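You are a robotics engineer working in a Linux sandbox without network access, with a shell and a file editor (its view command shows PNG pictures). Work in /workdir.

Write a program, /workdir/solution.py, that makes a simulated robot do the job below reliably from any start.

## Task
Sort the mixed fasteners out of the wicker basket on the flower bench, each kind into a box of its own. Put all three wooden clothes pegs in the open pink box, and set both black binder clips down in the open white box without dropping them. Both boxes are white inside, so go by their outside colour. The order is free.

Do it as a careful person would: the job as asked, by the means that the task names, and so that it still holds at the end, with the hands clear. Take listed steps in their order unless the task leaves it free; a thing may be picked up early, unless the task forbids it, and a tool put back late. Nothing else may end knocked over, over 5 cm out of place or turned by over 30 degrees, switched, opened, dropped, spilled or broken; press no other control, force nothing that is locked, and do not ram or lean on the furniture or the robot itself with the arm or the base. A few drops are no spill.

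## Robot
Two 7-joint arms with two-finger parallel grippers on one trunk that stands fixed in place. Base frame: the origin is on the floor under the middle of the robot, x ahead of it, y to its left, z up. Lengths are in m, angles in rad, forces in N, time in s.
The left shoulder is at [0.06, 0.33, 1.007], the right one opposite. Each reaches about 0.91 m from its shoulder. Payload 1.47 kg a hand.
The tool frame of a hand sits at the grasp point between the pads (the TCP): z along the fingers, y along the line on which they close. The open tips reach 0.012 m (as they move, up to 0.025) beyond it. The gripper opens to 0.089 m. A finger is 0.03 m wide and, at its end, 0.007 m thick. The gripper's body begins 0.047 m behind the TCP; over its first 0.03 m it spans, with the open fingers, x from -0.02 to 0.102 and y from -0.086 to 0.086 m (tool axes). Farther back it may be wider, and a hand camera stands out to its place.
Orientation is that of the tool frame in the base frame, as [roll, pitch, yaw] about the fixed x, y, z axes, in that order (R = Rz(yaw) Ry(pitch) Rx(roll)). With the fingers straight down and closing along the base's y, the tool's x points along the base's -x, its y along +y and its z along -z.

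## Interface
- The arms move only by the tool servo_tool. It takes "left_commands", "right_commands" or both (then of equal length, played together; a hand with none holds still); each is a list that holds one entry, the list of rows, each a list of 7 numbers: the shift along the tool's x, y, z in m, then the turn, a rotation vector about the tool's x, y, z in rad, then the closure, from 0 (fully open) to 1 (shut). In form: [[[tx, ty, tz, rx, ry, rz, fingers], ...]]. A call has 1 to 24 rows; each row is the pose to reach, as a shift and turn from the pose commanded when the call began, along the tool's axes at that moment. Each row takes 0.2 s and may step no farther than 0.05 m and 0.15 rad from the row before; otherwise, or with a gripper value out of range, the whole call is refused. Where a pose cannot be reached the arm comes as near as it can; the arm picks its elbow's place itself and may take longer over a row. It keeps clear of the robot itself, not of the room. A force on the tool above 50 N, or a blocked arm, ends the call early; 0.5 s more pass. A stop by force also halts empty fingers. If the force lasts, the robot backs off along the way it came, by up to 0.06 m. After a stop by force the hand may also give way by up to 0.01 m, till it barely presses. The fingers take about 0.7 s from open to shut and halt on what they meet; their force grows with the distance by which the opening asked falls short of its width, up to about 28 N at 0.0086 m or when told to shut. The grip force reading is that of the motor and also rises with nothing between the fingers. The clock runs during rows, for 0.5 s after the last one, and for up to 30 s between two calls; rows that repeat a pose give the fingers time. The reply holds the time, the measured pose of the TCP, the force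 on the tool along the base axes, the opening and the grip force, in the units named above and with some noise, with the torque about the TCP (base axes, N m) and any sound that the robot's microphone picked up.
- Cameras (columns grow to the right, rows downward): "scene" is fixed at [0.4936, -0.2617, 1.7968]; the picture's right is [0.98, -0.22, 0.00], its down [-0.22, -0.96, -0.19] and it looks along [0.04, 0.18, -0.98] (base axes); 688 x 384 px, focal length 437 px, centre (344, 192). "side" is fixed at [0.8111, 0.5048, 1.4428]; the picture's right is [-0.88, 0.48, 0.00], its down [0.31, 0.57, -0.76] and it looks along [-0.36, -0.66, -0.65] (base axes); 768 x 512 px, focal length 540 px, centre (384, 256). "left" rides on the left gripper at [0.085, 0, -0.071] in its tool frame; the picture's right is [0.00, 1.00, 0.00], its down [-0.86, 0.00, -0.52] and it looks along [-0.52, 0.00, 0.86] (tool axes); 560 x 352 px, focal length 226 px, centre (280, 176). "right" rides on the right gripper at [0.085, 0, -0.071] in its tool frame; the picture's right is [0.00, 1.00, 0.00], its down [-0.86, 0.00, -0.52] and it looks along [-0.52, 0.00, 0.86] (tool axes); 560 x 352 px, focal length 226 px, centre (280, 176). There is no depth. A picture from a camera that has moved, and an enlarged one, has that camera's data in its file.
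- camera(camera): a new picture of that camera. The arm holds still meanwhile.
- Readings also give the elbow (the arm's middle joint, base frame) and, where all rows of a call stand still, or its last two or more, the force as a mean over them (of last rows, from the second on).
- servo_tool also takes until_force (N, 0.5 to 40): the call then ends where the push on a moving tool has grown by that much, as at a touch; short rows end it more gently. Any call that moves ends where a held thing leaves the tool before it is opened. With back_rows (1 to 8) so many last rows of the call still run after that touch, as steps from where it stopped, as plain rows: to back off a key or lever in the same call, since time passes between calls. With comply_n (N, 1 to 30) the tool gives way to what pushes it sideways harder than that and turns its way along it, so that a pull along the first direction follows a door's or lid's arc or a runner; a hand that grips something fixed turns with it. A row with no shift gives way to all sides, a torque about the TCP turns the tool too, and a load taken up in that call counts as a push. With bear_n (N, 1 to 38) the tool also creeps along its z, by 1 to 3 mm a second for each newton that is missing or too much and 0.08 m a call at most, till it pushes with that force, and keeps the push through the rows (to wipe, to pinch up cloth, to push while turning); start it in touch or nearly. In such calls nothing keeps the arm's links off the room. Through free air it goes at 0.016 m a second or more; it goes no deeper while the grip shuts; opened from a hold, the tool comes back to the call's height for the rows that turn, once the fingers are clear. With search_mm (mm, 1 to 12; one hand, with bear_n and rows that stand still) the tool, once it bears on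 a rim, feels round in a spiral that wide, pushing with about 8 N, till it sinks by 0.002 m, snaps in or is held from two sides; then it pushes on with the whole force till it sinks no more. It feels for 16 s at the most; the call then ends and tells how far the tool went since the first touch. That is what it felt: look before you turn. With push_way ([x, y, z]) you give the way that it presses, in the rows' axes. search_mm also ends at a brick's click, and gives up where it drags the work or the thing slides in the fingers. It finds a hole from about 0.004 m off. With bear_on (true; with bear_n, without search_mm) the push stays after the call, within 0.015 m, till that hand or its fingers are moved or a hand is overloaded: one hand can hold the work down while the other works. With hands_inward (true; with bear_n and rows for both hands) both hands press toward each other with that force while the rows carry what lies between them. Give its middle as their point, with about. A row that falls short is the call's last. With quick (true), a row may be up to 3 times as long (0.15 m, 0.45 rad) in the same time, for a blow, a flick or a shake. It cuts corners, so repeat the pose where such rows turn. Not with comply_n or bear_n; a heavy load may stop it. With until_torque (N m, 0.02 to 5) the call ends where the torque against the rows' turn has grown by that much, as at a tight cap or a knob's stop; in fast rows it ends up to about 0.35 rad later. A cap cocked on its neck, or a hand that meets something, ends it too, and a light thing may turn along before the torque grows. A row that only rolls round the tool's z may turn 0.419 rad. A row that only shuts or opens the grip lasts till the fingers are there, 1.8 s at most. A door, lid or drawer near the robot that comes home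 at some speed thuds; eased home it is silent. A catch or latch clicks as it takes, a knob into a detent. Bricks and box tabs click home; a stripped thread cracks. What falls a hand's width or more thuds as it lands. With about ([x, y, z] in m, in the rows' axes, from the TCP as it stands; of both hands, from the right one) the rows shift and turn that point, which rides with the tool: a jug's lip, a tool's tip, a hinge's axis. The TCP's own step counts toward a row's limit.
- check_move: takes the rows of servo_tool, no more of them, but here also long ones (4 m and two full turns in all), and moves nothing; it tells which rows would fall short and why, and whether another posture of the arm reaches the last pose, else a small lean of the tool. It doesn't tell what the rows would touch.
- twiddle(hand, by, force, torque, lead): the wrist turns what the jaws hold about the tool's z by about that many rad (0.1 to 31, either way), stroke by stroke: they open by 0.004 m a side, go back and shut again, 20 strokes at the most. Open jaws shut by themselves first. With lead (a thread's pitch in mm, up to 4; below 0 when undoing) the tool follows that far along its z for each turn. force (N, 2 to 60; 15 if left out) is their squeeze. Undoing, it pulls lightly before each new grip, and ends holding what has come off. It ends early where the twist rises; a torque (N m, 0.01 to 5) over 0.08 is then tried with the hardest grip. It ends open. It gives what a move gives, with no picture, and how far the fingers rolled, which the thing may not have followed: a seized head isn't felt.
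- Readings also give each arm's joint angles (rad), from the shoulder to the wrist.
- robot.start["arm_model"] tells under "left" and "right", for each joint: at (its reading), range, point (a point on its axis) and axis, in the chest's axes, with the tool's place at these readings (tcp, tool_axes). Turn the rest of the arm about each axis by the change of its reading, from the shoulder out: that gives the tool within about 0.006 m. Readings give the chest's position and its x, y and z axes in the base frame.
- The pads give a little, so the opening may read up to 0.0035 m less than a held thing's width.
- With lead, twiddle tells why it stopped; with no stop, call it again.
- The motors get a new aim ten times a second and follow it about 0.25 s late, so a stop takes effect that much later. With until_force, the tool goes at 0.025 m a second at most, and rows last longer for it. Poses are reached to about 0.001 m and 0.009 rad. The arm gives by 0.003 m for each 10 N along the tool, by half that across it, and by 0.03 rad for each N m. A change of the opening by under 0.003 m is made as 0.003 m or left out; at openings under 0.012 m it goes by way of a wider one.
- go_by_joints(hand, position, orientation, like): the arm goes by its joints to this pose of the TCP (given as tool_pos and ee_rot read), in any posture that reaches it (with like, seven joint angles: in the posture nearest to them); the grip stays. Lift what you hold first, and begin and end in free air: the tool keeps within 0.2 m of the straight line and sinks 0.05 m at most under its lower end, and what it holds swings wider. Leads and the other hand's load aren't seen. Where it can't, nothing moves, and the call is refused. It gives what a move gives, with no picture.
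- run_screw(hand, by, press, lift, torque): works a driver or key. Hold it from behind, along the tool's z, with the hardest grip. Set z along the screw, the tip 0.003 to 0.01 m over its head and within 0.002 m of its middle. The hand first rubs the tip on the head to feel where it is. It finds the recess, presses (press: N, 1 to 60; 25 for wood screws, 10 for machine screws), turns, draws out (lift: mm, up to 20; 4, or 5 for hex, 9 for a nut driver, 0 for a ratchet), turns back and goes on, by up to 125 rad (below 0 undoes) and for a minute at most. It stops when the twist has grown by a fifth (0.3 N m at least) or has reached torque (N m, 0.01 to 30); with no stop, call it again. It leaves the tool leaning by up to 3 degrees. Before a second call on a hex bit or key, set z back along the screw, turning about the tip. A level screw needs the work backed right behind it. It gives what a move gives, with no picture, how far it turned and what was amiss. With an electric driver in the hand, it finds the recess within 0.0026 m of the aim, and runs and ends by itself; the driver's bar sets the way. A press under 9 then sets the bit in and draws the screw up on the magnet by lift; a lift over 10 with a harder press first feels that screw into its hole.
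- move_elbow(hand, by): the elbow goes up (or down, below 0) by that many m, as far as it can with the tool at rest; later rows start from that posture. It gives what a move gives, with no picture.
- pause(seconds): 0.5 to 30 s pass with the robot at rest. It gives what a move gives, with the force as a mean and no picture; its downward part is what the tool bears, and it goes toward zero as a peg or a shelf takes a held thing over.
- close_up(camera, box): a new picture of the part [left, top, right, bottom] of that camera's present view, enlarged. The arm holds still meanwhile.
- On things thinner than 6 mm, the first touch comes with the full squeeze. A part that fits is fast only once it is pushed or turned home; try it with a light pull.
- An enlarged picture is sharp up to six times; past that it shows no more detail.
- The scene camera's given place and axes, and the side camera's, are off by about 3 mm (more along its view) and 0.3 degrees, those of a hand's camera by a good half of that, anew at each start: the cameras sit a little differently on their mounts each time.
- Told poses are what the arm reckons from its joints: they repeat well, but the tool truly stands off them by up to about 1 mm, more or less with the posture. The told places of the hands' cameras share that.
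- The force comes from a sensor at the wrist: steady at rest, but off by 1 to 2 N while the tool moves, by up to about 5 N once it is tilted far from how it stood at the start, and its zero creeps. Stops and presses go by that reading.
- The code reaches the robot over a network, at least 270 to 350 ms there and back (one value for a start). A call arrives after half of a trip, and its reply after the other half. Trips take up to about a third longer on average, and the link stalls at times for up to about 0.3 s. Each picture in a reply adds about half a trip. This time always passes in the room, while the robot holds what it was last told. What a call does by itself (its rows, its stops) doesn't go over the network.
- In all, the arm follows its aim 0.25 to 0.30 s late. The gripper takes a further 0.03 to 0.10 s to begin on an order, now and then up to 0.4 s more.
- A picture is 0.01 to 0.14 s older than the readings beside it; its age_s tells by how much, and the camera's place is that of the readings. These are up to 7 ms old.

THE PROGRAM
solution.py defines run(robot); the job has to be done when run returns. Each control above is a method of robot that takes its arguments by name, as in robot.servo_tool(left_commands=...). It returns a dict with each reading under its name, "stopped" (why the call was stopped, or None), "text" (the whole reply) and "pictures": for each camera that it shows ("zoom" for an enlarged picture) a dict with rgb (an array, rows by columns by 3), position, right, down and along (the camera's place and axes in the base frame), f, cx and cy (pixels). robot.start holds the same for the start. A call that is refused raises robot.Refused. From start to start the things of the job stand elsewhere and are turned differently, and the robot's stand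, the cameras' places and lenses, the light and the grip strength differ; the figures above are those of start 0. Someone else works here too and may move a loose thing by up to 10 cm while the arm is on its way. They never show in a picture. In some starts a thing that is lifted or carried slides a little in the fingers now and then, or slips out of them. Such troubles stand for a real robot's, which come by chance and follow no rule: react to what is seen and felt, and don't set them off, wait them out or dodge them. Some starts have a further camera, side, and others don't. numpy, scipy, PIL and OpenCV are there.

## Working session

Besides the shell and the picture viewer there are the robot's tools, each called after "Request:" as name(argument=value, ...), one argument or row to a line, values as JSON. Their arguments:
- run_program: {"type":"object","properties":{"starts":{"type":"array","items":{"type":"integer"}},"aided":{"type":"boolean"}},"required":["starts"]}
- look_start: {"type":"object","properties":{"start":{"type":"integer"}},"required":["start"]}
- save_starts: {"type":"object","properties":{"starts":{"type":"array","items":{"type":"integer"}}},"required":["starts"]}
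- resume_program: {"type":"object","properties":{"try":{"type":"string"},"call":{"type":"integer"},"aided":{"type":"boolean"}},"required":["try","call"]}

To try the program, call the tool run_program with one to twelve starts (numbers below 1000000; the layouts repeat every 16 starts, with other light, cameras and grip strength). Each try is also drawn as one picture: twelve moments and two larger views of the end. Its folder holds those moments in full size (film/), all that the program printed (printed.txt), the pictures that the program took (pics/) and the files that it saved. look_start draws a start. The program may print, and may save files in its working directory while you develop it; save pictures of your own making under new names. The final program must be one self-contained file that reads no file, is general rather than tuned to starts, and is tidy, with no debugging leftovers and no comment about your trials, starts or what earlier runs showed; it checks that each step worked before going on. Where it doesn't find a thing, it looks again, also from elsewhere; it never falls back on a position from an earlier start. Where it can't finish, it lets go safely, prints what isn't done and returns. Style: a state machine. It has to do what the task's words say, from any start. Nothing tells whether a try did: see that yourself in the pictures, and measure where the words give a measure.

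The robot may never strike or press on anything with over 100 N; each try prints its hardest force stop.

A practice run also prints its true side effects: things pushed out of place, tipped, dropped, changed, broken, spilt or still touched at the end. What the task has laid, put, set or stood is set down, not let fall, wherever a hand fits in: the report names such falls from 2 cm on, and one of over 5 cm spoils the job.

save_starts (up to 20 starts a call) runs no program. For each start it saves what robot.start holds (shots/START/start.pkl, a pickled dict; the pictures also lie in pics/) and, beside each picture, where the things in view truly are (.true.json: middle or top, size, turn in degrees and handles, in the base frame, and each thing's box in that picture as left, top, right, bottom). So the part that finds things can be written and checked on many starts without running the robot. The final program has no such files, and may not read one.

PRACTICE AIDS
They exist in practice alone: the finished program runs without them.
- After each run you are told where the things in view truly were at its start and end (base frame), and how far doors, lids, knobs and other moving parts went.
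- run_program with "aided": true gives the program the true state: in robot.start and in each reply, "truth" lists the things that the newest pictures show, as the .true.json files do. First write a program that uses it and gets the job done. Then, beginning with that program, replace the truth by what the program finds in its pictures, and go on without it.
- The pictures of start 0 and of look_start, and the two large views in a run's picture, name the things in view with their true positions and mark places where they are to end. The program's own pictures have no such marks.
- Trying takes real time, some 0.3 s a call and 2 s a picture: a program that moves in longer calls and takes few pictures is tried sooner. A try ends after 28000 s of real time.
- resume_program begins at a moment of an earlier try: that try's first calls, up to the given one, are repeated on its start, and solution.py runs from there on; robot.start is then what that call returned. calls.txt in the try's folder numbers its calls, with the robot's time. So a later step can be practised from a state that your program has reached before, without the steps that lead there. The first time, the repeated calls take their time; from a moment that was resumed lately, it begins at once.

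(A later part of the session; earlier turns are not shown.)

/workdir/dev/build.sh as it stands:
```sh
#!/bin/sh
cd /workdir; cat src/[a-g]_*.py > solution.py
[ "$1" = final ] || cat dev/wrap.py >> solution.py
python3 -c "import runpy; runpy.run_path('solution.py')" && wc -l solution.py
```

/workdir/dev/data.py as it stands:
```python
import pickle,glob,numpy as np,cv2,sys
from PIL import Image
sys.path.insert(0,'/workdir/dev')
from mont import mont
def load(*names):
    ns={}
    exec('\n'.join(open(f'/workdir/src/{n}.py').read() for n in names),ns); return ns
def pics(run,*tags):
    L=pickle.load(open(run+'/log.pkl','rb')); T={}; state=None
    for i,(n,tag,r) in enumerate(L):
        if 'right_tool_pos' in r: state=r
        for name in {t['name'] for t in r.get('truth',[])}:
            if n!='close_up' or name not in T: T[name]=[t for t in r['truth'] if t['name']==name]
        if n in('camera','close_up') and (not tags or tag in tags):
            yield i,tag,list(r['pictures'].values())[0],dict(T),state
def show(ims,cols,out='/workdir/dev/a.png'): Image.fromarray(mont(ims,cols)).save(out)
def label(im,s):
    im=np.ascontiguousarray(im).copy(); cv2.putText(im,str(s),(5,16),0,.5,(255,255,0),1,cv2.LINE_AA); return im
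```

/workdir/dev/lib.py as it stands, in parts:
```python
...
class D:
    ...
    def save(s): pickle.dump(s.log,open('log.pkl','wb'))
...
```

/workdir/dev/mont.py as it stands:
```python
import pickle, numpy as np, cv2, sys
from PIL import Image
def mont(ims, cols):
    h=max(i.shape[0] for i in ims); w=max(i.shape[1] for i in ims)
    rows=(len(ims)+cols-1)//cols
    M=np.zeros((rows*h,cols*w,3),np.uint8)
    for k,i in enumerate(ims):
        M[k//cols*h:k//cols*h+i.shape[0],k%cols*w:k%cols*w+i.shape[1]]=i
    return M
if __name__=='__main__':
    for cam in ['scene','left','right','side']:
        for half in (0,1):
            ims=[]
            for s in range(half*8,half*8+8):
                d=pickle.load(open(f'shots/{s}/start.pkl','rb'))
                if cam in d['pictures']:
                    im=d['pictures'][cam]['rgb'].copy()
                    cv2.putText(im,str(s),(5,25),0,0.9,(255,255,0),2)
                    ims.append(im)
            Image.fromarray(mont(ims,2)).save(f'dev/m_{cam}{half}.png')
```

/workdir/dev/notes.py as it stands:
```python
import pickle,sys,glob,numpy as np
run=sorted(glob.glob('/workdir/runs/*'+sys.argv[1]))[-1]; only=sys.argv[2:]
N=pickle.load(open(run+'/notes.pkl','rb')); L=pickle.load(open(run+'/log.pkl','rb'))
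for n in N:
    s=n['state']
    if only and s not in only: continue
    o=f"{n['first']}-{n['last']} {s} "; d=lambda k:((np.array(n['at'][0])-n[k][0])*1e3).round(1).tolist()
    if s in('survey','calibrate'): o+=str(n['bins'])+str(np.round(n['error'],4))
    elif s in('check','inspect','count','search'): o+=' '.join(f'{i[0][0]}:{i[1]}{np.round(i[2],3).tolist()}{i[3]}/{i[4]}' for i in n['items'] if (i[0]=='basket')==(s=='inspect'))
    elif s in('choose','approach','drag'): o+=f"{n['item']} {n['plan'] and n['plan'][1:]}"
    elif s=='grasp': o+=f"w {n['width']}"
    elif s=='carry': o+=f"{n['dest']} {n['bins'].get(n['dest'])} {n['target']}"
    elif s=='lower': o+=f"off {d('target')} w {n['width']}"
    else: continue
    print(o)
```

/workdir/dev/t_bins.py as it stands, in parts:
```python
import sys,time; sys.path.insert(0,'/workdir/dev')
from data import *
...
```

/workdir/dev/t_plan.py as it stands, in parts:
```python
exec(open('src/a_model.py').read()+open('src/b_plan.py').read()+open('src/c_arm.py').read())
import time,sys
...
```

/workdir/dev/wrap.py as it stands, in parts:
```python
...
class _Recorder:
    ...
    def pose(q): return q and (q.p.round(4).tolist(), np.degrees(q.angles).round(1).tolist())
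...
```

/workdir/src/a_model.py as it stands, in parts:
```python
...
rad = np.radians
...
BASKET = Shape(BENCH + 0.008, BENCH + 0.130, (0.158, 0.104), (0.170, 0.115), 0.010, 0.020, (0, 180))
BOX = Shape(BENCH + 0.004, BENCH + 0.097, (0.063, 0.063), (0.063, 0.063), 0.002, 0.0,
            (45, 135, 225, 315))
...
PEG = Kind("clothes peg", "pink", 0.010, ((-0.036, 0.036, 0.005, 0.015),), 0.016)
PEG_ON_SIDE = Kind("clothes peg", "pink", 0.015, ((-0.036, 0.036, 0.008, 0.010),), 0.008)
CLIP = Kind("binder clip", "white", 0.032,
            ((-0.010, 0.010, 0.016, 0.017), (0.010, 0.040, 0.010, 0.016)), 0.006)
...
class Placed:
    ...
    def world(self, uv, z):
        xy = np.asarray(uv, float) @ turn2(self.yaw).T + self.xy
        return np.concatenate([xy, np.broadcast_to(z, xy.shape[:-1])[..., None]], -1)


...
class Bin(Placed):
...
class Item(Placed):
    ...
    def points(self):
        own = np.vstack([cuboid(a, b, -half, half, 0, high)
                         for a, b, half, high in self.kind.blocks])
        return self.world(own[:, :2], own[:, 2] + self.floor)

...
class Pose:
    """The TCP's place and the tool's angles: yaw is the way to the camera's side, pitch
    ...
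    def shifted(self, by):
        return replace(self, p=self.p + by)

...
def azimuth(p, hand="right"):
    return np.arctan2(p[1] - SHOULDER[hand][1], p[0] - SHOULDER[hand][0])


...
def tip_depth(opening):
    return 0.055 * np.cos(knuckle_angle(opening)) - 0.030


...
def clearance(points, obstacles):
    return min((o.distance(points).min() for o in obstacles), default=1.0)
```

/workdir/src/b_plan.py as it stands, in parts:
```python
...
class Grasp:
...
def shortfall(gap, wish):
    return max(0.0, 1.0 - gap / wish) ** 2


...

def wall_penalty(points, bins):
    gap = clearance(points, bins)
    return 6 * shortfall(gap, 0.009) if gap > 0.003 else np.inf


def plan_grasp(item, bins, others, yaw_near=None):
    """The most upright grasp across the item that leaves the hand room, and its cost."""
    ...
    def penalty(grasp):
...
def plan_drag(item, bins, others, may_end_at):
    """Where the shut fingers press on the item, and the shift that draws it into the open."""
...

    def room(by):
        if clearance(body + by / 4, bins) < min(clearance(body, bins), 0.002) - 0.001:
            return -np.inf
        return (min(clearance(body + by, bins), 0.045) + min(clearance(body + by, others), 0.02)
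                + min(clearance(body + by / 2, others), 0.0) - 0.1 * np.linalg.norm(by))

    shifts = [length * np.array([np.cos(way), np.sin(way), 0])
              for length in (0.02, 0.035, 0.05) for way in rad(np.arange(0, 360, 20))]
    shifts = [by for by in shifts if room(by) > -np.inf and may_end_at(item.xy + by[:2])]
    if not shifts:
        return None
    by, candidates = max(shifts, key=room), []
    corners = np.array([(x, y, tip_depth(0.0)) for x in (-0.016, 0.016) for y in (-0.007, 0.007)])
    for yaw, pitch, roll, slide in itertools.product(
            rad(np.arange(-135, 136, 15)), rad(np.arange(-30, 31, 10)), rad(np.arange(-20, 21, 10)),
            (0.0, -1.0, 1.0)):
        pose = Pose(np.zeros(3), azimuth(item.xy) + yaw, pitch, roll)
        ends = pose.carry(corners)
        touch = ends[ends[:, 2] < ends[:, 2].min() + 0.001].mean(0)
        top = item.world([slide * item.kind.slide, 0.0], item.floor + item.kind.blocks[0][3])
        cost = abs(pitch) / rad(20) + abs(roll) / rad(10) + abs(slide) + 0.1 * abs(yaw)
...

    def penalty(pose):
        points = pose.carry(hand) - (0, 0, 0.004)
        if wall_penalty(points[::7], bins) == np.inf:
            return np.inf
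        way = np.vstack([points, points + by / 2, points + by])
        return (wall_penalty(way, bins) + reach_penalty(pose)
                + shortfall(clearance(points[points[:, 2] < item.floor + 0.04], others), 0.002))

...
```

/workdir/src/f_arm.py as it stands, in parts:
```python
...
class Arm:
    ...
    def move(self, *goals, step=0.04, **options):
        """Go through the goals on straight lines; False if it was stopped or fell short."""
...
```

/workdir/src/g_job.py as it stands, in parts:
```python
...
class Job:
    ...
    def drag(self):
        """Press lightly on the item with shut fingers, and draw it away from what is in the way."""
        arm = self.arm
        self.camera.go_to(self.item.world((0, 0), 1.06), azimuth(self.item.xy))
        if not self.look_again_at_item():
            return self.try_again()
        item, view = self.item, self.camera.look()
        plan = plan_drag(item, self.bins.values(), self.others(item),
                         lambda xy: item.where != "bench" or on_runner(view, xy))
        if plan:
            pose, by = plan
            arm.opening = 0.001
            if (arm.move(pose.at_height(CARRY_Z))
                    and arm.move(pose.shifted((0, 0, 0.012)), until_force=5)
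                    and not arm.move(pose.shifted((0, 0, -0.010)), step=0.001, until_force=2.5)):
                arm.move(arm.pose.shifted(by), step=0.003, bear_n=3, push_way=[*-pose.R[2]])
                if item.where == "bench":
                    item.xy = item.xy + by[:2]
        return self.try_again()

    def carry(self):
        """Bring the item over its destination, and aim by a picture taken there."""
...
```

```bash
cd /workdir; python3 - <<'E'
s=open('src/b_plan.py').read()
a=s.index("    corners = np.array([(x, y, tip_depth(0.0))"); b=s.index("    def penalty(pose):\n        points = pose.carry(hand) -")
s=s[:a]+'''    height = item.kind.blocks[0][3]
    for yaw, pitch, roll in itertools.product(
            rad(np.arange(-135, 136, 15)), rad(np.arange(-30, 31, 10)), rad(np.arange(-20, 21, 10))):
        R = Pose(np.zeros(3), azimuth(item.xy) + yaw, pitch, roll).R
        for off, slide in itertools.product((0.0, -0.013, 0.013), (0.0, -1.0, 1.0)):
            if 0.016 * abs(R[2, 0]) + off * R[2, 0] + 0.007 * abs(R[2, 1]) < height - 0.003:
                top = item.world([slide * item.kind.slide, 0.0], item.floor + height)
                cost = (abs(pitch) / rad(20) + abs(roll) / rad(10) + abs(slide) + abs(off) / 0.013
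                        + 0.1 * abs(yaw))
                candidates.append((cost, Pose(top - R @ (off, 0, tip_depth(0.0)),
                                              azimuth(item.xy) + yaw, pitch, roll)))

'''+s[b:]
s=s.replace('''def wall_penalty(points, bins):
    gap = clearance(points, bins)
    return 6 * shortfall(gap, 0.009) if gap > 0.003 else np.inf''','''def wall_penalty(points, bins, least=0.003):
    gap = clearance(points, bins)
    return 6 * shortfall(gap, 0.009) if gap > least else np.inf''')
s=s.replace('''        points = pose.carry(hand) - (0, 0, 0.004)
        if wall_penalty(points[::7], bins) == np.inf:''','''        points = pose.carry(hand) - (0, 0, 0.002)
        if wall_penalty(points[::7], bins, 0.0) == np.inf:''').replace("wall_penalty(way, bins)","wall_penalty(way, bins, 0.0)")
s=s.replace("min(clearance(body + by, bins), 0.045)","min(clearance(body + by, bins), 0.06)").replace("(0.02, 0.035, 0.05)","(0.02, 0.035, 0.05, 0.065)")
open('src/b_plan.py','w').write(s)
s=open('src/g_job.py').read()
s=s.replace("arm.move(pose.shifted((0, 0, 0.012)), until_force=5)","arm.move(pose.shifted((0, 0, 0.014)), until_force=5)")
open('src/g_job.py','w').write(s)
E
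dev/build.sh; cat > dev/t_drag.py <<'E'
import sys,time; sys.path.insert(0,'/workdir/dev')
from t_bins import *
B=Bin(np.array([.53,.1]),-np.pi/2,BASKET); X=Bin(np.array([.5,-.386]),rad(-71),BOX)
rng=np.random.default_rng(0); n=0; res=[]
while n<60:
    k=[PEG,CLIP,PEG_ON_SIDE][n%3]; i=Item(B.xy+rng.uniform(-1,1,2)*(.1,.155),rng.uniform(-3.2,3.2) if n%2 else np.pi/2,k,BASKET.floor,'basket')
    if not 0<clearance(i.points(),[B])<.03: continue
    n+=1; g,c=plan_grasp(i,[B,X],[]); c2=None
    if c>9:
        d=plan_drag(i,[B,X],[],lambda xy:True)
        if d: c2=plan_grasp(replace(i,xy=i.xy+d[1][:2]),[B,X],[])[1]
        if not d or c2>9: print('PCV'[(n-1)%3],(i.xy-B.xy).round(3),round(np.degrees(i.yaw)),round(c,1),d and d[1].round(3),c2)
    res.append(c<=9)
print(np.mean(res))
E
python3 dev/t_drag.py
```

```text
1252 solution.py
0.43333333333333335
```

Request:
run_program(
  starts=[50],
)

```text
start 50: the program ran to its end; ended at 397 s after 154 calls; force stops 0; side effects: none; picture: runs/013_start50/film.png
truly, at the start (base frame, m): clothes peg middle [0.525, 0.08, 0.751], turned -90.0 degrees; gift box middle [0.626, -0.262, 0.788], turned -94.0 degrees; clothes peg middle [0.585, 0.01, 0.751], turned -90.0 degrees; clothes peg middle [0.55, 0.16, 0.751], turned -90.0 degrees; binder clip middle [0.58, 0.095, 0.751], turned -90.0 degrees; gift box middle [0.449, -0.423, 0.788], turned 0.0 degrees; binder clip middle [0.53, 0.01, 0.751], turned -90.0 degrees; wicker basket middle [0.53, 0.1, 0.805], turned -90.0 degrees; clothes peg jaw middle [0.525, 0.076, 0.76], turned to -0.0 degrees (shut 0.0, open 17.0); clothes peg jaw middle [0.55, 0.156, 0.76], turned to -0.0 degrees (shut 0.0, open 17.0); binder clip jaw middle [0.53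, 0.006, 0.761], turned to -0.0 degrees (shut 0.0, open 28.0); binder clip jaw middle [0.58, 0.091, 0.761], turned to -0.0 degrees (shut 0.0, open 28.0)
truly, at the end (base frame, m): clothes peg middle [0.654, -0.277, 0.747], turned -137.0 degrees; gift box middle [0.626, -0.262, 0.788], turned -93.0 degrees; clothes peg middle [0.638, -0.246, 0.747], turned -136.0 degrees; clothes peg middle [0.616, -0.234, 0.747], turned -139.0 degrees; binder clip middle [0.436, -0.437, 0.757], turned 45.0 degrees; gift box middle [0.449, -0.423, 0.788], turned 0.0 degrees; binder clip middle [0.48, -0.393, 0.747], turned -135.0 degrees; binder clip jaw middle [0.477, -0.396, 0.757], turned to -0.0 degrees (shut 0.0, open 28.0); binder clip jaw middle [0.437, -0.437, 0.747], turned to -0.0 degrees (shut 0.0, open 28.0); clothes peg jaw middle [0.613, -0.237, 0.756], turned to -0.0 degrees (shut 0.0, open 17.0); clothes peg jaw middle [0.651, -0.28, 0.756], turned to -0.0 degrees (shut 0.0, open 17.0); clothes peg jaw middle [0.635, -0.249, 0.756], turned to -0.0 degrees (shut 0.0, open 17.0)
truly, parts that move: clothes peg jaw turns from 0 (shut) to 17 (open) degrees: -0 at the start, -0 to -0 on the way, -0 at the end; clothes peg jaw turns from 0 (shut) to 17 (open) degrees: -0 at the start, -0 to -0 on the way, -0 at the end; binder clip jaw turns from 0 (shut) to 28 (open) degrees: -0 at the start, -0 to -0 on the way, -0 at the end; binder clip jaw turns from 0 (shut) to 28 (open) degrees: -0 at the start, -0 to -0 on the way, -0 at the end; tool drawer slides from 0 (shut) to 300 (open) mm: 0 at the start, 0 to 0 on the way, 0 at the end; binder clip jaw turns from 0 (shut) to 28 (open) degrees: -0 at the start, -0 to -0 on the way, -0 at the end; clothes peg jaw turns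 from 0 (shut) to 17 (open) degrees: -0 at the start, -0 to -0 on the way, -0 at the end; clothes peg jaw turns from 0 (shut) to 17 (open) degrees: -0 at the start, -0 to -0 on the way, -0 at the end
[113] carry STOP stopped in row 7 (right hand): the held  [0.5459, -0.025, 0.945]
The binder clip slipped out.
Done: three pegs are in the pink box and two clips in the white one.
su grP+ grP+ grC+ grP+ grC grC+ co
```

```bash
cd /workdir; python3 dev/notes.py 013_start50 | cut -c1-200; python3 - <<'E'
import pickle
L=pickle.load(open('runs/013_start50/log.pkl','rb'))
for i in range(109,115): r=L[i][2]; print(i,L[i][:2],r.get('t'),r.get('right_tool_pos'),r.get('right_width'),r.get('stopped'))
from PIL import Image
im=Image.open('runs/013_start50/film.png'); print(im.size); im.resize((im.width*2//3,im.height*2//3),Image.LANCZOS).save('dev/a.png')
E
```

```text
2-4 survey {'basket': ([0.5303, 0.1013], 90.1), 'white': ([0.4495, -0.4251], -0.2), 'pink': ([0.627, -0.2628], 86.6)}[0. 0. 0.]
5-9 calibrate {'basket': ([0.5303, 0.1013], 90.1), 'white': ([0.449, -0.4235], 0.4), 'pink': ([0.627, -0.2628], 86.6)}[-0.002   0.0011  0.0046]
10-9 check 
10-12 inspect b:P[0.526, 0.078]90/0.92 b:P[0.585, 0.009]89/0.92 b:P[0.551, 0.158]90/0.89 b:C[0.579, 0.079]87/0.81 b:C[0.531, -0.004]90/0.78
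13-12 choose ('basket', 'P', [0.5507, 0.158], 90, 0.89) ([90.0, 15.0, 0.0], np.float64(0.022))
13-15 approach ('basket', 'P', [0.5507, 0.159], 90, 0.93) ([90.0, 15.0, 0.0], np.float64(0.022))
16-20 grasp w 0.0096
21-23 carry pink ([0.6272, -0.2618], 86.5) ([0.6188, -0.2407, 0.7768], [41.5, 10.0, 14.0])
24-26 lower off [0.0, 0.3, -2.9] w 0.0096
29-31 check p:P[0.617, -0.236]-139/0.83
32-34 inspect b:P[0.586, 0.009]89/0.91 b:P[0.526, 0.078]90/0.91 b:C[0.58, 0.079]87/0.84 b:C[0.53, -0.004]88/0.75
35-34 choose ('basket', 'P', [0.5259, 0.0781], 90, 0.91) ([90.0, 15.0, 0.0], np.float64(0.022))
35-37 approach ('basket', 'P', [0.5259, 0.0791], 90, 0.95) ([90.0, 15.0, 0.0], np.float64(0.022))
38-42 grasp w 0.0096
43-45 carry pink ([0.628, -0.2628], 86.4) ([0.6479, -0.2737, 0.7768], [41.4, 10.0, -14.0])
46-48 lower off [-0.4, 0.3, -2.5] w 0.0096
51-53 check p:P[0.655, -0.278]-138/0.88 p:P[0.617, -0.235]-138/0.86
54-56 inspect b:P[0.585, 0.009]90/0.92 b:C[0.579, 0.079]87/0.8 b:C[0.531, -0.004]90/0.77
57-56 choose ('basket', 'C', [0.5311, -0.0038], 90, 0.77) ([90.0, 0.0, 0.0], np.float64(0.044))
57-59 approach ('basket', 'C', [0.531, -0.0044], 90, 0.72) ([89.9, 0.0, 0.0], np.float64(0.044))
60-64 grasp w 0.032
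65-69 carry white ([0.45, -0.424], 0.4) ([0.4644, -0.4094, 0.772], [45.4, 20.0, 0.0])
70-72 lower off [0.2, 0.4, 0.4] w 0.032
75-77 check p:P[0.655, -0.278]-138/0.88 p:P[0.617, -0.235]-138/0.86 w:C[0.47, -0.406]46/0.72 w:C[0.506, -0.366]-131/0.43
78-80 inspect b:P[0.585, 0.009]89/0.92 b:C[0.58, 0.079]87/0.81
81-80 choose ('basket', 'P', [0.5853, 0.0091], 89, 0.92) ([88.6, 5.0, -12.0], np.float64(0.022))
81-83 approach ('basket', 'P', [0.5863, 0.0091], 89, 0.91) ([88.6, 5.0, -12.0], np.float64(0.022))
84-88 grasp w 0.0104
89-93 carry pink ([0.6269, -0.2627], 86.4) ([0.6366, -0.2541, 0.7804], [41.4, 15.0, 0.0])
94-96 lower off [0.2, 0.0, 0.7] w 0.0104
99-101 check w:C[0.47, -0.406]46/0.72 w:C[0.506, -0.366]-131/0.43 p:P[0.638, -0.248]-136/0.9 p:P[0.655, -0.278]-138/0.88 p:P[0.617, -0.236]-139/0.87
102-104 inspect b:C[0.579, 0.079]87/0.84
105-104 choose ('basket', 'C', [0.5793, 0.0792], 87, 0.84) ([86.6, 15.0, -9.0], np.float64(0.041))
105-107 approach ('basket', 'C', [0.5794, 0.0812], 87, 0.7) ([86.6, 15.0, -9.0], np.float64(0.041))
108-112 grasp w 0.032
113-114 carry white ([0.4502, -0.4239], 0.4) ([0.4443, -0.4299, 0.7808], [-134.6, 10.0, 0.0])
115-120 check w:C[0.47, -0.406]45/0.75 w:C[0.506, -0.365]-128/0.42 p:P[0.638, -0.248]-136/0.9 p:P[0.655, -0.278]-138/0.88 p:P[0.617, -0.236]-139/0.83
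121-123 inspect b:C[0.574, 0.026]-40/0.78
124-123 choose ('basket', 'C', [0.5737, 0.0263], -40, 0.78) ([-40.1, 20.0, 0.0], np.float64(0.044))
124-126 approach ('basket', 'C', [0.5746, 0.0243], -38, 0.74) ([-38.5, 20.0, 0.0], np.float64(0.044))
127-131 grasp w 0.0324
132-136 carry white ([0.4502, -0.4238], 0.4) ([0.4443, -0.4298, 0.7809], [-134.6, 10.0, 0.0])
137-139 lower off [0.0, 0.1, -3.7] w 0.032
142-144 check p:P[0.638, -0.248]-136/0.9 p:P[0.655, -0.278]-138/0.88 p:P[0.617, -0.236]-139/0.83 w:C[0.47, -0.405]45/0.78 w:C[0.447, -0.429]-136/0.68 w:C[0.505, -0.365]-127/0.34
145-147 inspect 
148-147 choose ('basket', 'C', [0.5746, 0.0243], -38, 0.74) ([-38.5, 20.0, 0.0], np.float64(0.044))
148-153 count p:P[0.639, -0.247]-136/0.89 p:P[0.617, -0.235]-139/0.88 p:P[0.654, -0.278]-138/0.88 w:C[0.47, -0.406]44/0.75 w:C[0.448, -0.437]134/0.38 w:C[0.509, -0.365]-132/0.37
109 ('servo_tool', 'grasp') 290.9 [0.5725, 0.0783, 0.8113] 0.0412 None
110 ('servo_tool', 'grasp') 293.6 [0.576, 0.078, 0.7802] 0.0412 None
111 ('servo_tool', 'grasp') 295.1 [0.5759, 0.0779, 0.7804] 0.032 None
112 ('servo_tool', 'grasp') 297.4 [0.5724, 0.0774, 0.9453] 0.032 None
113 ('servo_tool', 'carry') 299.8 [0.5459, -0.025, 0.945] 0.0 stopped in row 7 (right hand): the held thing left the tool; the commanded pose is now the measured one
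114 ('pause', 'carry') 301.8 [0.5461, -0.0253, 0.9448] 0.0 None
(1280, 1000)
```

View /workdir/dev/a.png

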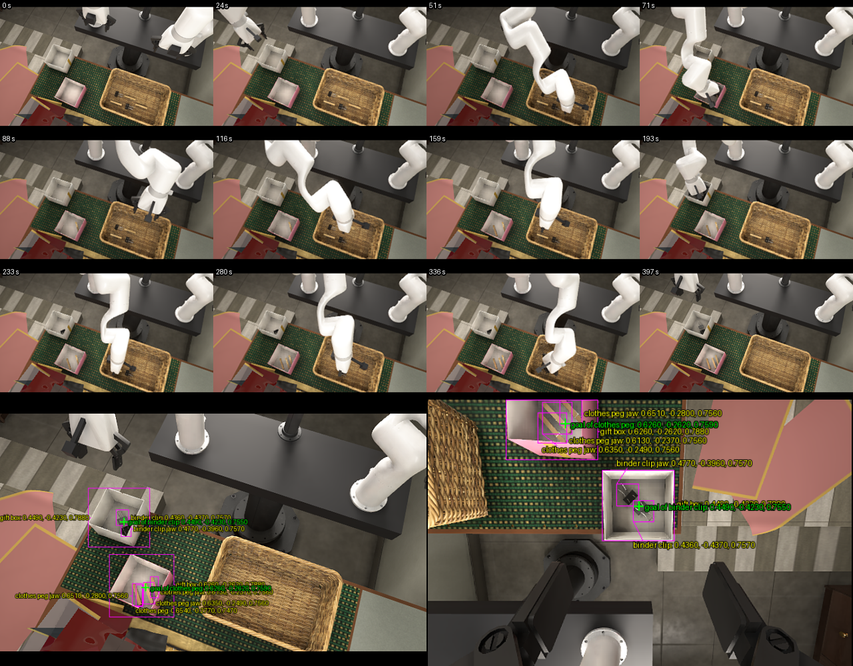

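```bash
cd /workdir; cat > dev/pp.py <<'E'
import sys; sys.path.insert(0,'/workdir/dev')
from data import *
ims=[]; cache={}
for a in sys.argv[2:]:
    run,idx=a.split(':'); run=sorted(glob.glob('/workdir/runs/*'+run))[-1]
    L=cache.setdefault(run,None) or pickle.load(open(run+'/log.pkl','rb')); cache={run:L}
    for i in idx.split(','):
        im=list(L[int(i)][2]['pictures'].values())[0]['rgb']; k=min(480/im.shape[1],302/im.shape[0])
        ims.append(label(cv2.resize(im,None,fx=k,fy=k,interpolation=cv2.INTER_AREA),f'{run[-3:]} {i} {L[int(i)][1]}'))
show(ims,int(sys.argv[1]))
E
python3 dev/pp.py 3 013_start50:77,153,135,139,72,107
```

```text
(no output)
```

View /workdir/dev/a.png

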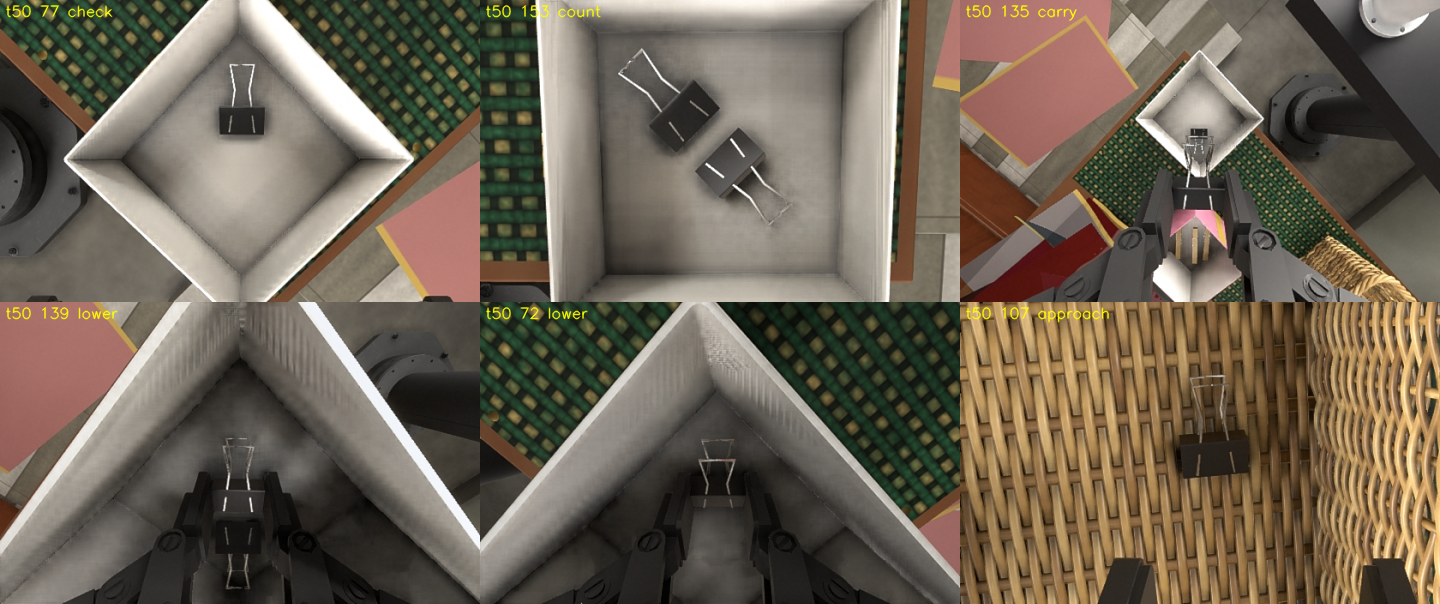

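```bash
cd /workdir; wc -l src/*.py dev/wrap.py; cat src/a_model.py src/b_plan.py
```

```text
  248 src/a_model.py
  182 src/b_plan.py
  161 src/d_see.py
  144 src/e_items.py
   95 src/f_arm.py
  376 src/g_job.py
   46 dev/wrap.py
 1252 total
"""Sort clothes pegs and binder clips out of a basket, each kind into its own box.

The right arm does the work and finds everything with its hand camera. The job is a
state machine (class Job); it rests on a model of the hand and of the containers, by
which each grasp and each set-down is checked for room before the arm moves.
"""
import itertools
from collections import Counter
from dataclasses import dataclass, replace
from enum import Enum, auto

import cv2
import numpy as np
from scipy import ndimage, optimize
from scipy.spatial.transform import Rotation

rad = np.radians

# ---------------------------------------------------------------- the things of the job

BENCH = 0.740


@dataclass(frozen=True)
class Shape:
    """An open container: heights, half sizes of its inside at floor and rim, and the yaws
    at which the hand fits in."""
    floor: float
    rim: float
    half_floor: tuple
    half_rim: tuple
    wall: float
    corner: float
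    hand_yaws: tuple


BASKET = Shape(BENCH + 0.008, BENCH + 0.130, (0.158, 0.104), (0.170, 0.115), 0.010, 0.020, (0, 180))
BOX = Shape(BENCH + 0.004, BENCH + 0.097, (0.063, 0.063), (0.063, 0.063), 0.002, 0.0,
            (45, 135, 225, 315))


@dataclass(frozen=True)
class Kind:
    """A fastener as it lies. Blocks are (from, to, half width, height) along its axis,
    measured from the place where it is gripped."""
    name: str
    box: str
    width: float
    blocks: tuple
    slide: float


PEG = Kind("clothes peg", "pink", 0.010, ((-0.036, 0.036, 0.005, 0.015),), 0.016)
PEG_ON_SIDE = Kind("clothes peg", "pink", 0.015, ((-0.036, 0.036, 0.008, 0.010),), 0.008)
CLIP = Kind("binder clip", "white", 0.032,
            ((-0.010, 0.010, 0.016, 0.017), (0.010, 0.040, 0.010, 0.016)), 0.006)
WANTED = {"pink": 3, "white": 2}


def turn2(yaw):
    return np.array([[np.cos(yaw), -np.sin(yaw)], [np.sin(yaw), np.cos(yaw)]])


def wrap(angle, period=2 * np.pi):
    return (angle + period / 2) % period - period / 2


def outside_rectangle(u, v, half_u, half_v, corner=0.0):
    """Signed distance from a rounded rectangle, negative inside."""
    du, dv = np.abs(u) - half_u + corner, np.abs(v) - half_v + corner
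    return (np.hypot(np.maximum(du, 0), np.maximum(dv, 0))
            + np.minimum(np.maximum(du, dv), 0) - corner)


def wireframe(low_ring, high_ring, step=0.005):
    """Points along the edges of the solid between two polygons."""
    low, high = np.asarray(low_ring, float), np.asarray(high_ring, float)
    edges = [*zip(low, np.roll(low, 1, 0)), *zip(high, np.roll(high, 1, 0)), *zip(low, high)]
    return np.vstack([np.linspace(a, b, int(np.linalg.norm(b - a) / step) + 2)
                      for a, b in edges])


def cuboid(x0, x1, y0, y1, z0, z1):
    ring = ((x0, y0), (x1, y0), (x1, y1), (x0, y1))
    return wireframe([(*c, z0) for c in ring], [(*c, z1) for c in ring])


@dataclass
class Placed:
    xy: np.ndarray
    yaw: float

    def local(self, points):
        return (np.asarray(points)[..., :2] - self.xy) @ turn2(self.yaw)

    def world(self, uv, z):
        xy = np.asarray(uv, float) @ turn2(self.yaw).T + self.xy
        return np.concatenate([xy, np.broadcast_to(z, xy.shape[:-1])[..., None]], -1)


@dataclass
class Bin(Placed):
    shape: Shape

    def beyond_wall(self, points):
        """How far points lie outside the inner face of the wall."""
        s, uv = self.shape, self.local(points)
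        up = np.clip((points[..., 2] - s.floor) / (s.rim - s.floor), 0, 1)
        half = [f + up * (r - f) for f, r in zip(s.half_floor, s.half_rim)]
        return outside_rectangle(uv[..., 0], uv[..., 1], *half, s.corner)

    def beyond_rim(self, points):
        s, uv = self.shape, self.local(points)
        return outside_rectangle(uv[..., 0], uv[..., 1], *s.half_rim, s.corner) - s.wall

    def distance(self, points):
        level = np.maximum(-self.beyond_wall(points), self.beyond_rim(points))
        above = points[..., 2] - self.shape.rim
        return np.where(above > 0, np.hypot(np.maximum(level, 0), above), level)

    def solid(self):
        u, v = np.add(self.shape.half_rim, self.shape.wall)
        own = cuboid(-u, u, -v, v, BENCH, self.shape.rim)
        return self.world(own[:, :2], own[:, 2])


@dataclass
class Item(Placed):
    kind: Kind
    floor: float
    where: str
    score: float = 0.0

    def points(self):
        own = np.vstack([cuboid(a, b, -half, half, 0, high)
                         for a, b, half, high in self.kind.blocks])
        return self.world(own[:, :2], own[:, 2] + self.floor)

    def distance(self, points):
        uv, gaps = self.local(points), []
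        for a, b, half, high in self.kind.blocks:
            level = outside_rectangle(uv[..., 0] - (a + b) / 2, uv[..., 1], (b - a) / 2, half)
            above = points[..., 2] - self.floor - high
            gaps.append(np.where(above > 0, np.hypot(np.maximum(level, 0), above),
                                 np.maximum(level, above)))
        return np.min(gaps, 0)


# ---------------------------------------------------------------- the hand

FULL_OPENING = 0.0887
SHOULDER = {"right": np.array([0.06, -0.33, 1.007]), "left": np.array([0.06, 0.33, 1.007])}
CAMERA_IN_TOOL = np.array([0.085, 0.0, -0.071])
FINGERS_DOWN = np.diag([1.0, -1.0, -1.0])


@dataclass
class Pose:
    """The TCP's place and the tool's angles: yaw is the way to the camera's side, pitch
    raises that side, roll leans the hand along the line on which it closes."""
    p: np.ndarray
    yaw: float
    pitch: float = 0.0
    roll: float = 0.0

    @property
    def angles(self):
        return np.array([self.yaw, self.pitch, self.roll])

    @property
    def R(self):
        turn = Rotation.from_euler("ZXY", [self.yaw, self.roll, -self.pitch])
        return turn.as_matrix() @ FINGERS_DOWN

    def shifted(self, by):
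        return replace(self, p=self.p + by)

    def at_height(self, z):
        return replace(self, p=np.array([self.p[0], self.p[1], z]))

    def carry(self, tool_points):
        return tool_points @ self.R.T + self.p


def azimuth(p, hand="right"):
    return np.arctan2(p[1] - SHOULDER[hand][1], p[0] - SHOULDER[hand][0])


def unwound(yaw, p, hand="right"):
    """The yaw in the winding that the last wrist joint allows at this place."""
    middle = azimuth(p, hand)
    return middle + wrap(yaw - middle)


def reach_to_spare(pose):
    """How much farther the right arm could stretch than this pose asks."""
    if abs(wrap(pose.yaw - azimuth(pose.p))) > 2.6:
        return -1.0
    z = pose.R[:, 2]
    to_wrist = pose.p - 0.247 * z - SHOULDER["right"]
    along = to_wrist @ z
    return 0.640 - np.hypot(np.linalg.norm(to_wrist - along * z) - 0.076, along)


def knuckle_angle(opening):
    return np.arcsin((opening / 2 - 0.009) / 0.055)


def tip_depth(opening):
    return 0.055 * np.cos(knuckle_angle(opening)) - 0.030


def body_points():
    def section(half_x, half_y, z):
        quarter = [(half_x, half_y - 0.012), (half_x - 0.008, half_y)]
        half = quarter + [(-x, y) for x, y in quarter[::-1]]
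        return [(x, y, z) for x, y in half + [(-x, -y) for x, y in half]]

    housing = ((0.101, -0.064), (0.114, -0.087), (0.091, -0.101), (0.078, -0.079))
    return np.vstack([
        wireframe(section(0.023, 0.049, -0.047), section(0.031, 0.052, -0.100)),
        wireframe(section(0.031, 0.052, -0.100), section(0.040, 0.048, -0.170), 0.008),
        cuboid(-0.057, -0.030, -0.018, 0.018, -0.124, -0.083),
        wireframe([(x, -0.014, z) for x, z in housing], [(x, 0.014, z) for x, z in housing]),
        np.linspace((0.036, 0, -0.118), (0.085, 0, -0.086), 12)])


BODY = body_points()


def finger_parts(opening):
    """Both fingers and their links, each as the points of a nearly convex solid."""
    y, tip, bend = opening / 2, tip_depth(opening), knuckle_angle(opening) + 0.5
    finger = np.vstack([cuboid(-0.016, 0.016, y, y + 0.007, tip - 0.040, tip),
                        cuboid(-0.008, 0.008, y + 0.007, y + 0.013, tip - 0.045, tip - 0.008)])
    outline = [(y + 0.008, tip - 0.040), (y + 0.018, tip - 0.043), (y + 0.034, tip - 0.060),
               (0.036 + 0.055 * np.sin(bend), -0.091 + 0.055 * np.cos(bend)), (0.046, -0.090)]
    link = wireframe([(-0.008, *c) for c in outline], [(0.008, *c) for c in outline])
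    return [part * (1, side, 1) for part in (finger, link) for side in (1, -1)]


def hand_points(opening):
    return np.vstack([*finger_parts(opening), BODY])


def clearance(points, obstacles):
    return min((o.distance(points).min() for o in obstacles), default=1.0)



# ---------------------------------------------------------------- planning

CARRY_Z = BASKET.rim + 0.075
GOOD_PITCH = rad(15)
TIP_GAP = 0.001
RELEASE = 0.007


@dataclass
class Grasp:
    item: Item
    pose: Pose
    opening: float

    @property
    def entry(self):
        """The pose from which the fingers slide down along the item's sides."""
        up = Rotation.from_euler("ZX", [self.pose.yaw, self.pose.roll]).apply([0, 0, 0.02])
        return self.pose.shifted(up)

    def held_points(self):
        """The item in the tool frame, once the jaws have centred and squared it."""
        tip = np.array([0.0, 0.0, tip_depth(self.item.kind.width)])
        item = replace(self.item, yaw=self.item.yaw + wrap(self.pose.yaw - self.item.yaw, np.pi))
        under = self.pose.carry(tip)
        under[:2] = item.world([item.local(under)[0], 0.0], 0.0)[:2]
        return (item.points() - under) @ replace(self.pose, roll=0.0).R + tip


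def shortfall(gap, wish):
    return max(0.0, 1.0 - gap / wish) ** 2


def cheapest(candidates, penalty):
    """Of (cost, plan) pairs, the plan whose cost plus penalty is least, and that sum."""
    best, least = None, np.inf
    for cost, plan in sorted(candidates, key=lambda c: c[0]):
        if cost >= least:
            break
        total = cost + penalty(plan)
        if total < least:
            best, least = plan, total
    return best, least


def reach_penalty(pose):
    spare = min(reach_to_spare(pose), reach_to_spare(pose.at_height(CARRY_Z)))
    return shortfall(spare, 0.03) if spare > 0 else np.inf


def wall_penalty(points, bins, least=0.003):
    gap = clearance(points, bins)
    return 6 * shortfall(gap, 0.009) if gap > least else np.inf


def plan_grasp(item, bins, others, yaw_near=None):
    """The most upright grasp across the item that leaves the hand room, and its cost."""
    kind, candidates, hands = item.kind, [], {}
    tip, height = np.array([0.0, 0.0, tip_depth(kind.width)]), kind.blocks[0][3]
    for flip, skew, play in itertools.product((0, np.pi), rad([0, -15, 15]), (0.012, 0.009)):
        yaw = unwound(item.yaw + flip + skew, item.xy)
        if yaw_near is not None and abs(yaw - yaw_near) > np.pi / 2:
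            continue
        opening = kind.width + play + min(0.032, 2 * kind.blocks[0][1]) * abs(np.sin(skew))
        hands[opening] = hand_points(opening)
        corners = np.array([(x, y, 0) for x in (-0.016, 0.016)
                            for y in (-opening / 2 - 0.007, opening / 2 + 0.007)])
        for pitch, roll in itertools.product(rad(np.arange(-10, 41, 5)), rad(np.arange(-18, 19, 3))):
            R = Pose(tip, yaw, pitch, roll).R
            lift = TIP_GAP - (corners @ R[2]).min()
            bite = height - lift - abs(R[2, 1]) * kind.width / 2 + 0.008 * abs(R[2, 0])
            if bite < 0.0065:
                continue
            aside = (lift - height / 2) * np.tan(roll)
            for slide in np.linspace(-1, 1, 3 if skew else 5) * kind.slide:
                along = item.world([slide, 0.0], 0.0)[:2]
                under = Placed(along, yaw).world([0.010 * R[2, 0], -aside], item.floor + lift)
                cost = (abs(pitch - GOOD_PITCH) / rad(15) + abs(roll) / rad(12) + abs(skew) / rad(5)
                        + 0.4 * abs(slide) / kind.slide + 0.5 * (play < 0.012)
                        + 8 * shortfall(bite, 0.011) + 0.1 * abs(yaw - azimuth(item.xy))
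                        + 1.0 * (kind is CLIP and flip != 0))
                pose = Pose(under - R @ tip, yaw, pitch, roll)
                candidates.append((cost, Grasp(item, pose, opening)))

    def penalty(grasp):
        points = grasp.pose.carry(hands[grasp.opening])
        if wall_penalty(points[::7], bins) == np.inf:
            return np.inf
        points = np.vstack([points, points + grasp.entry.p - grasp.pose.p])
        gap = clearance(points[points[:, 2] < item.floor + 0.04], others)
        if gap < 0.001:
            return np.inf
        return 3 * shortfall(gap, 0.006) + wall_penalty(points, bins) + reach_penalty(grasp.pose)

    return cheapest(candidates, penalty)


def plan_drag(item, bins, others, may_end_at):
    """Where the shut fingers press on the item, and the shift that draws it into the open."""
    body, hand = item.points(), hand_points(0.0)

    def room(by):
        if clearance(body + by / 4, bins) < min(clearance(body, bins), 0.002) - 0.001:
            return -np.inf
        return (min(clearance(body + by, bins), 0.06) + min(clearance(body + by, others), 0.02)
                + min(clearance(body + by / 2, others), 0.0) - 0.1 * np.linalg.norm(by))

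    shifts = [length * np.array([np.cos(way), np.sin(way), 0])
              for length in (0.02, 0.035, 0.05, 0.065) for way in rad(np.arange(0, 360, 20))]
    shifts = [by for by in shifts if room(by) > -np.inf and may_end_at(item.xy + by[:2])]
    if not shifts:
        return None
    by, candidates = max(shifts, key=room), []
    height = item.kind.blocks[0][3]
    for yaw, pitch, roll in itertools.product(
            rad(np.arange(-135, 136, 15)), rad(np.arange(-30, 31, 10)), rad(np.arange(-20, 21, 10))):
        R = Pose(np.zeros(3), azimuth(item.xy) + yaw, pitch, roll).R
        for off, slide in itertools.product((0.0, -0.013, 0.013), (0.0, -1.0, 1.0)):
            if 0.016 * abs(R[2, 0]) + off * R[2, 0] + 0.007 * abs(R[2, 1]) < height - 0.003:
                top = item.world([slide * item.kind.slide, 0.0], item.floor + height)
                cost = (abs(pitch) / rad(20) + abs(roll) / rad(10) + abs(slide) + abs(off) / 0.013
                        + 0.1 * abs(yaw))
                candidates.append((cost, Pose(top - R @ (off, 0, tip_depth(0.0)),
                                              azimuth(item.xy) + yaw, pitch, roll)))

    def penalty(pose):
        points = pose.carry(hand) - (0, 0, 0.002)
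        if wall_penalty(points[::7], bins, 0.0) == np.inf:
            return np.inf
        way = np.vstack([points, points + by / 2, points + by])
        return (wall_penalty(way, bins, 0.0) + reach_penalty(pose)
                + shortfall(clearance(points[points[:, 2] < item.floor + 0.04], others), 0.002))

    pose = cheapest(candidates, penalty)[0]
    return pose and (pose, by)


def plan_set_down(grasp, into, bins, inside, more_to_come, yaw_near=None):
    """The pose at which the held item meets a container's floor: clear of the walls and of
    what lies there, and off the middle if more is to come."""
    kind, shape, held = grasp.item.kind, into.shape, grasp.held_points()
    both, room = np.vstack([held, hand_points(kind.width + RELEASE)]), np.array(shape.half_floor)
    candidates = []
    for turn, skew, tilt, roll in itertools.product(
            rad(shape.hand_yaws), rad([0, -10, 10]), rad(np.arange(-25, 26, 5)),
            rad([0, -7, 7, -14, 14])):
        yaw = unwound(into.yaw + turn + skew, into.xy)
        if yaw_near is not None and abs(yaw - yaw_near) > np.pi / 4:
            continue
        pose = Pose(np.array([*into.xy, 0.0]), yaw, grasp.pose.pitch + tilt, roll)
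        points = pose.carry(both)
        height = shape.floor - points[:, 2].min()
        points[:, 2] += height
        uv = into.local(points[points[:, 2] < shape.rim + 0.006])
        low, high = -room - uv.min(0), room - uv.max(0)
        slack = (high - low) / 2
        if slack.min() < 0.003:
            continue
        fall = points[:len(held), 2].mean() - shape.floor - kind.blocks[0][3] / 2
        margin = np.minimum(slack, np.maximum(0.007, slack / 3))
        for shift in itertools.product(*np.linspace(low + margin, high - margin, 3).T):
            by = into.world(shift, height) - (*into.xy, 0.0)
            off_middle = np.linalg.norm(points[:len(held), :2] + by[:2] - into.xy, axis=1).min()
            walls = min((shift - low).min(), (high - shift).min())
            cost = (abs(tilt) / rad(25) + abs(roll) / rad(15) + abs(skew) / rad(60)
                    + (fall / 0.009) ** 2 + 8 * shortfall(walls, 0.011)
                    + 0.25 * abs(yaw - grasp.pose.yaw) + 0.15 * abs(yaw - azimuth(into.xy))
                    + (6 * shortfall(off_middle, 0.028) if more_to_come else 3 * off_middle))
            candidates.append((cost, pose.shifted(by)))

    def penalty(pose):
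        points = pose.carry(both)
        things = clearance(points[points[:, 2] < shape.floor + 0.04], inside)
        neighbours = clearance(points, [b for b in bins if b is not into])
        if neighbours < 0.005:
            return np.inf
        return (4 * shortfall(neighbours, 0.012) + reach_penalty(pose)
                + min(5 * shortfall(things, 0.005), 12 + 300 * abs(things)))

    return cheapest(candidates, penalty)[0]
```

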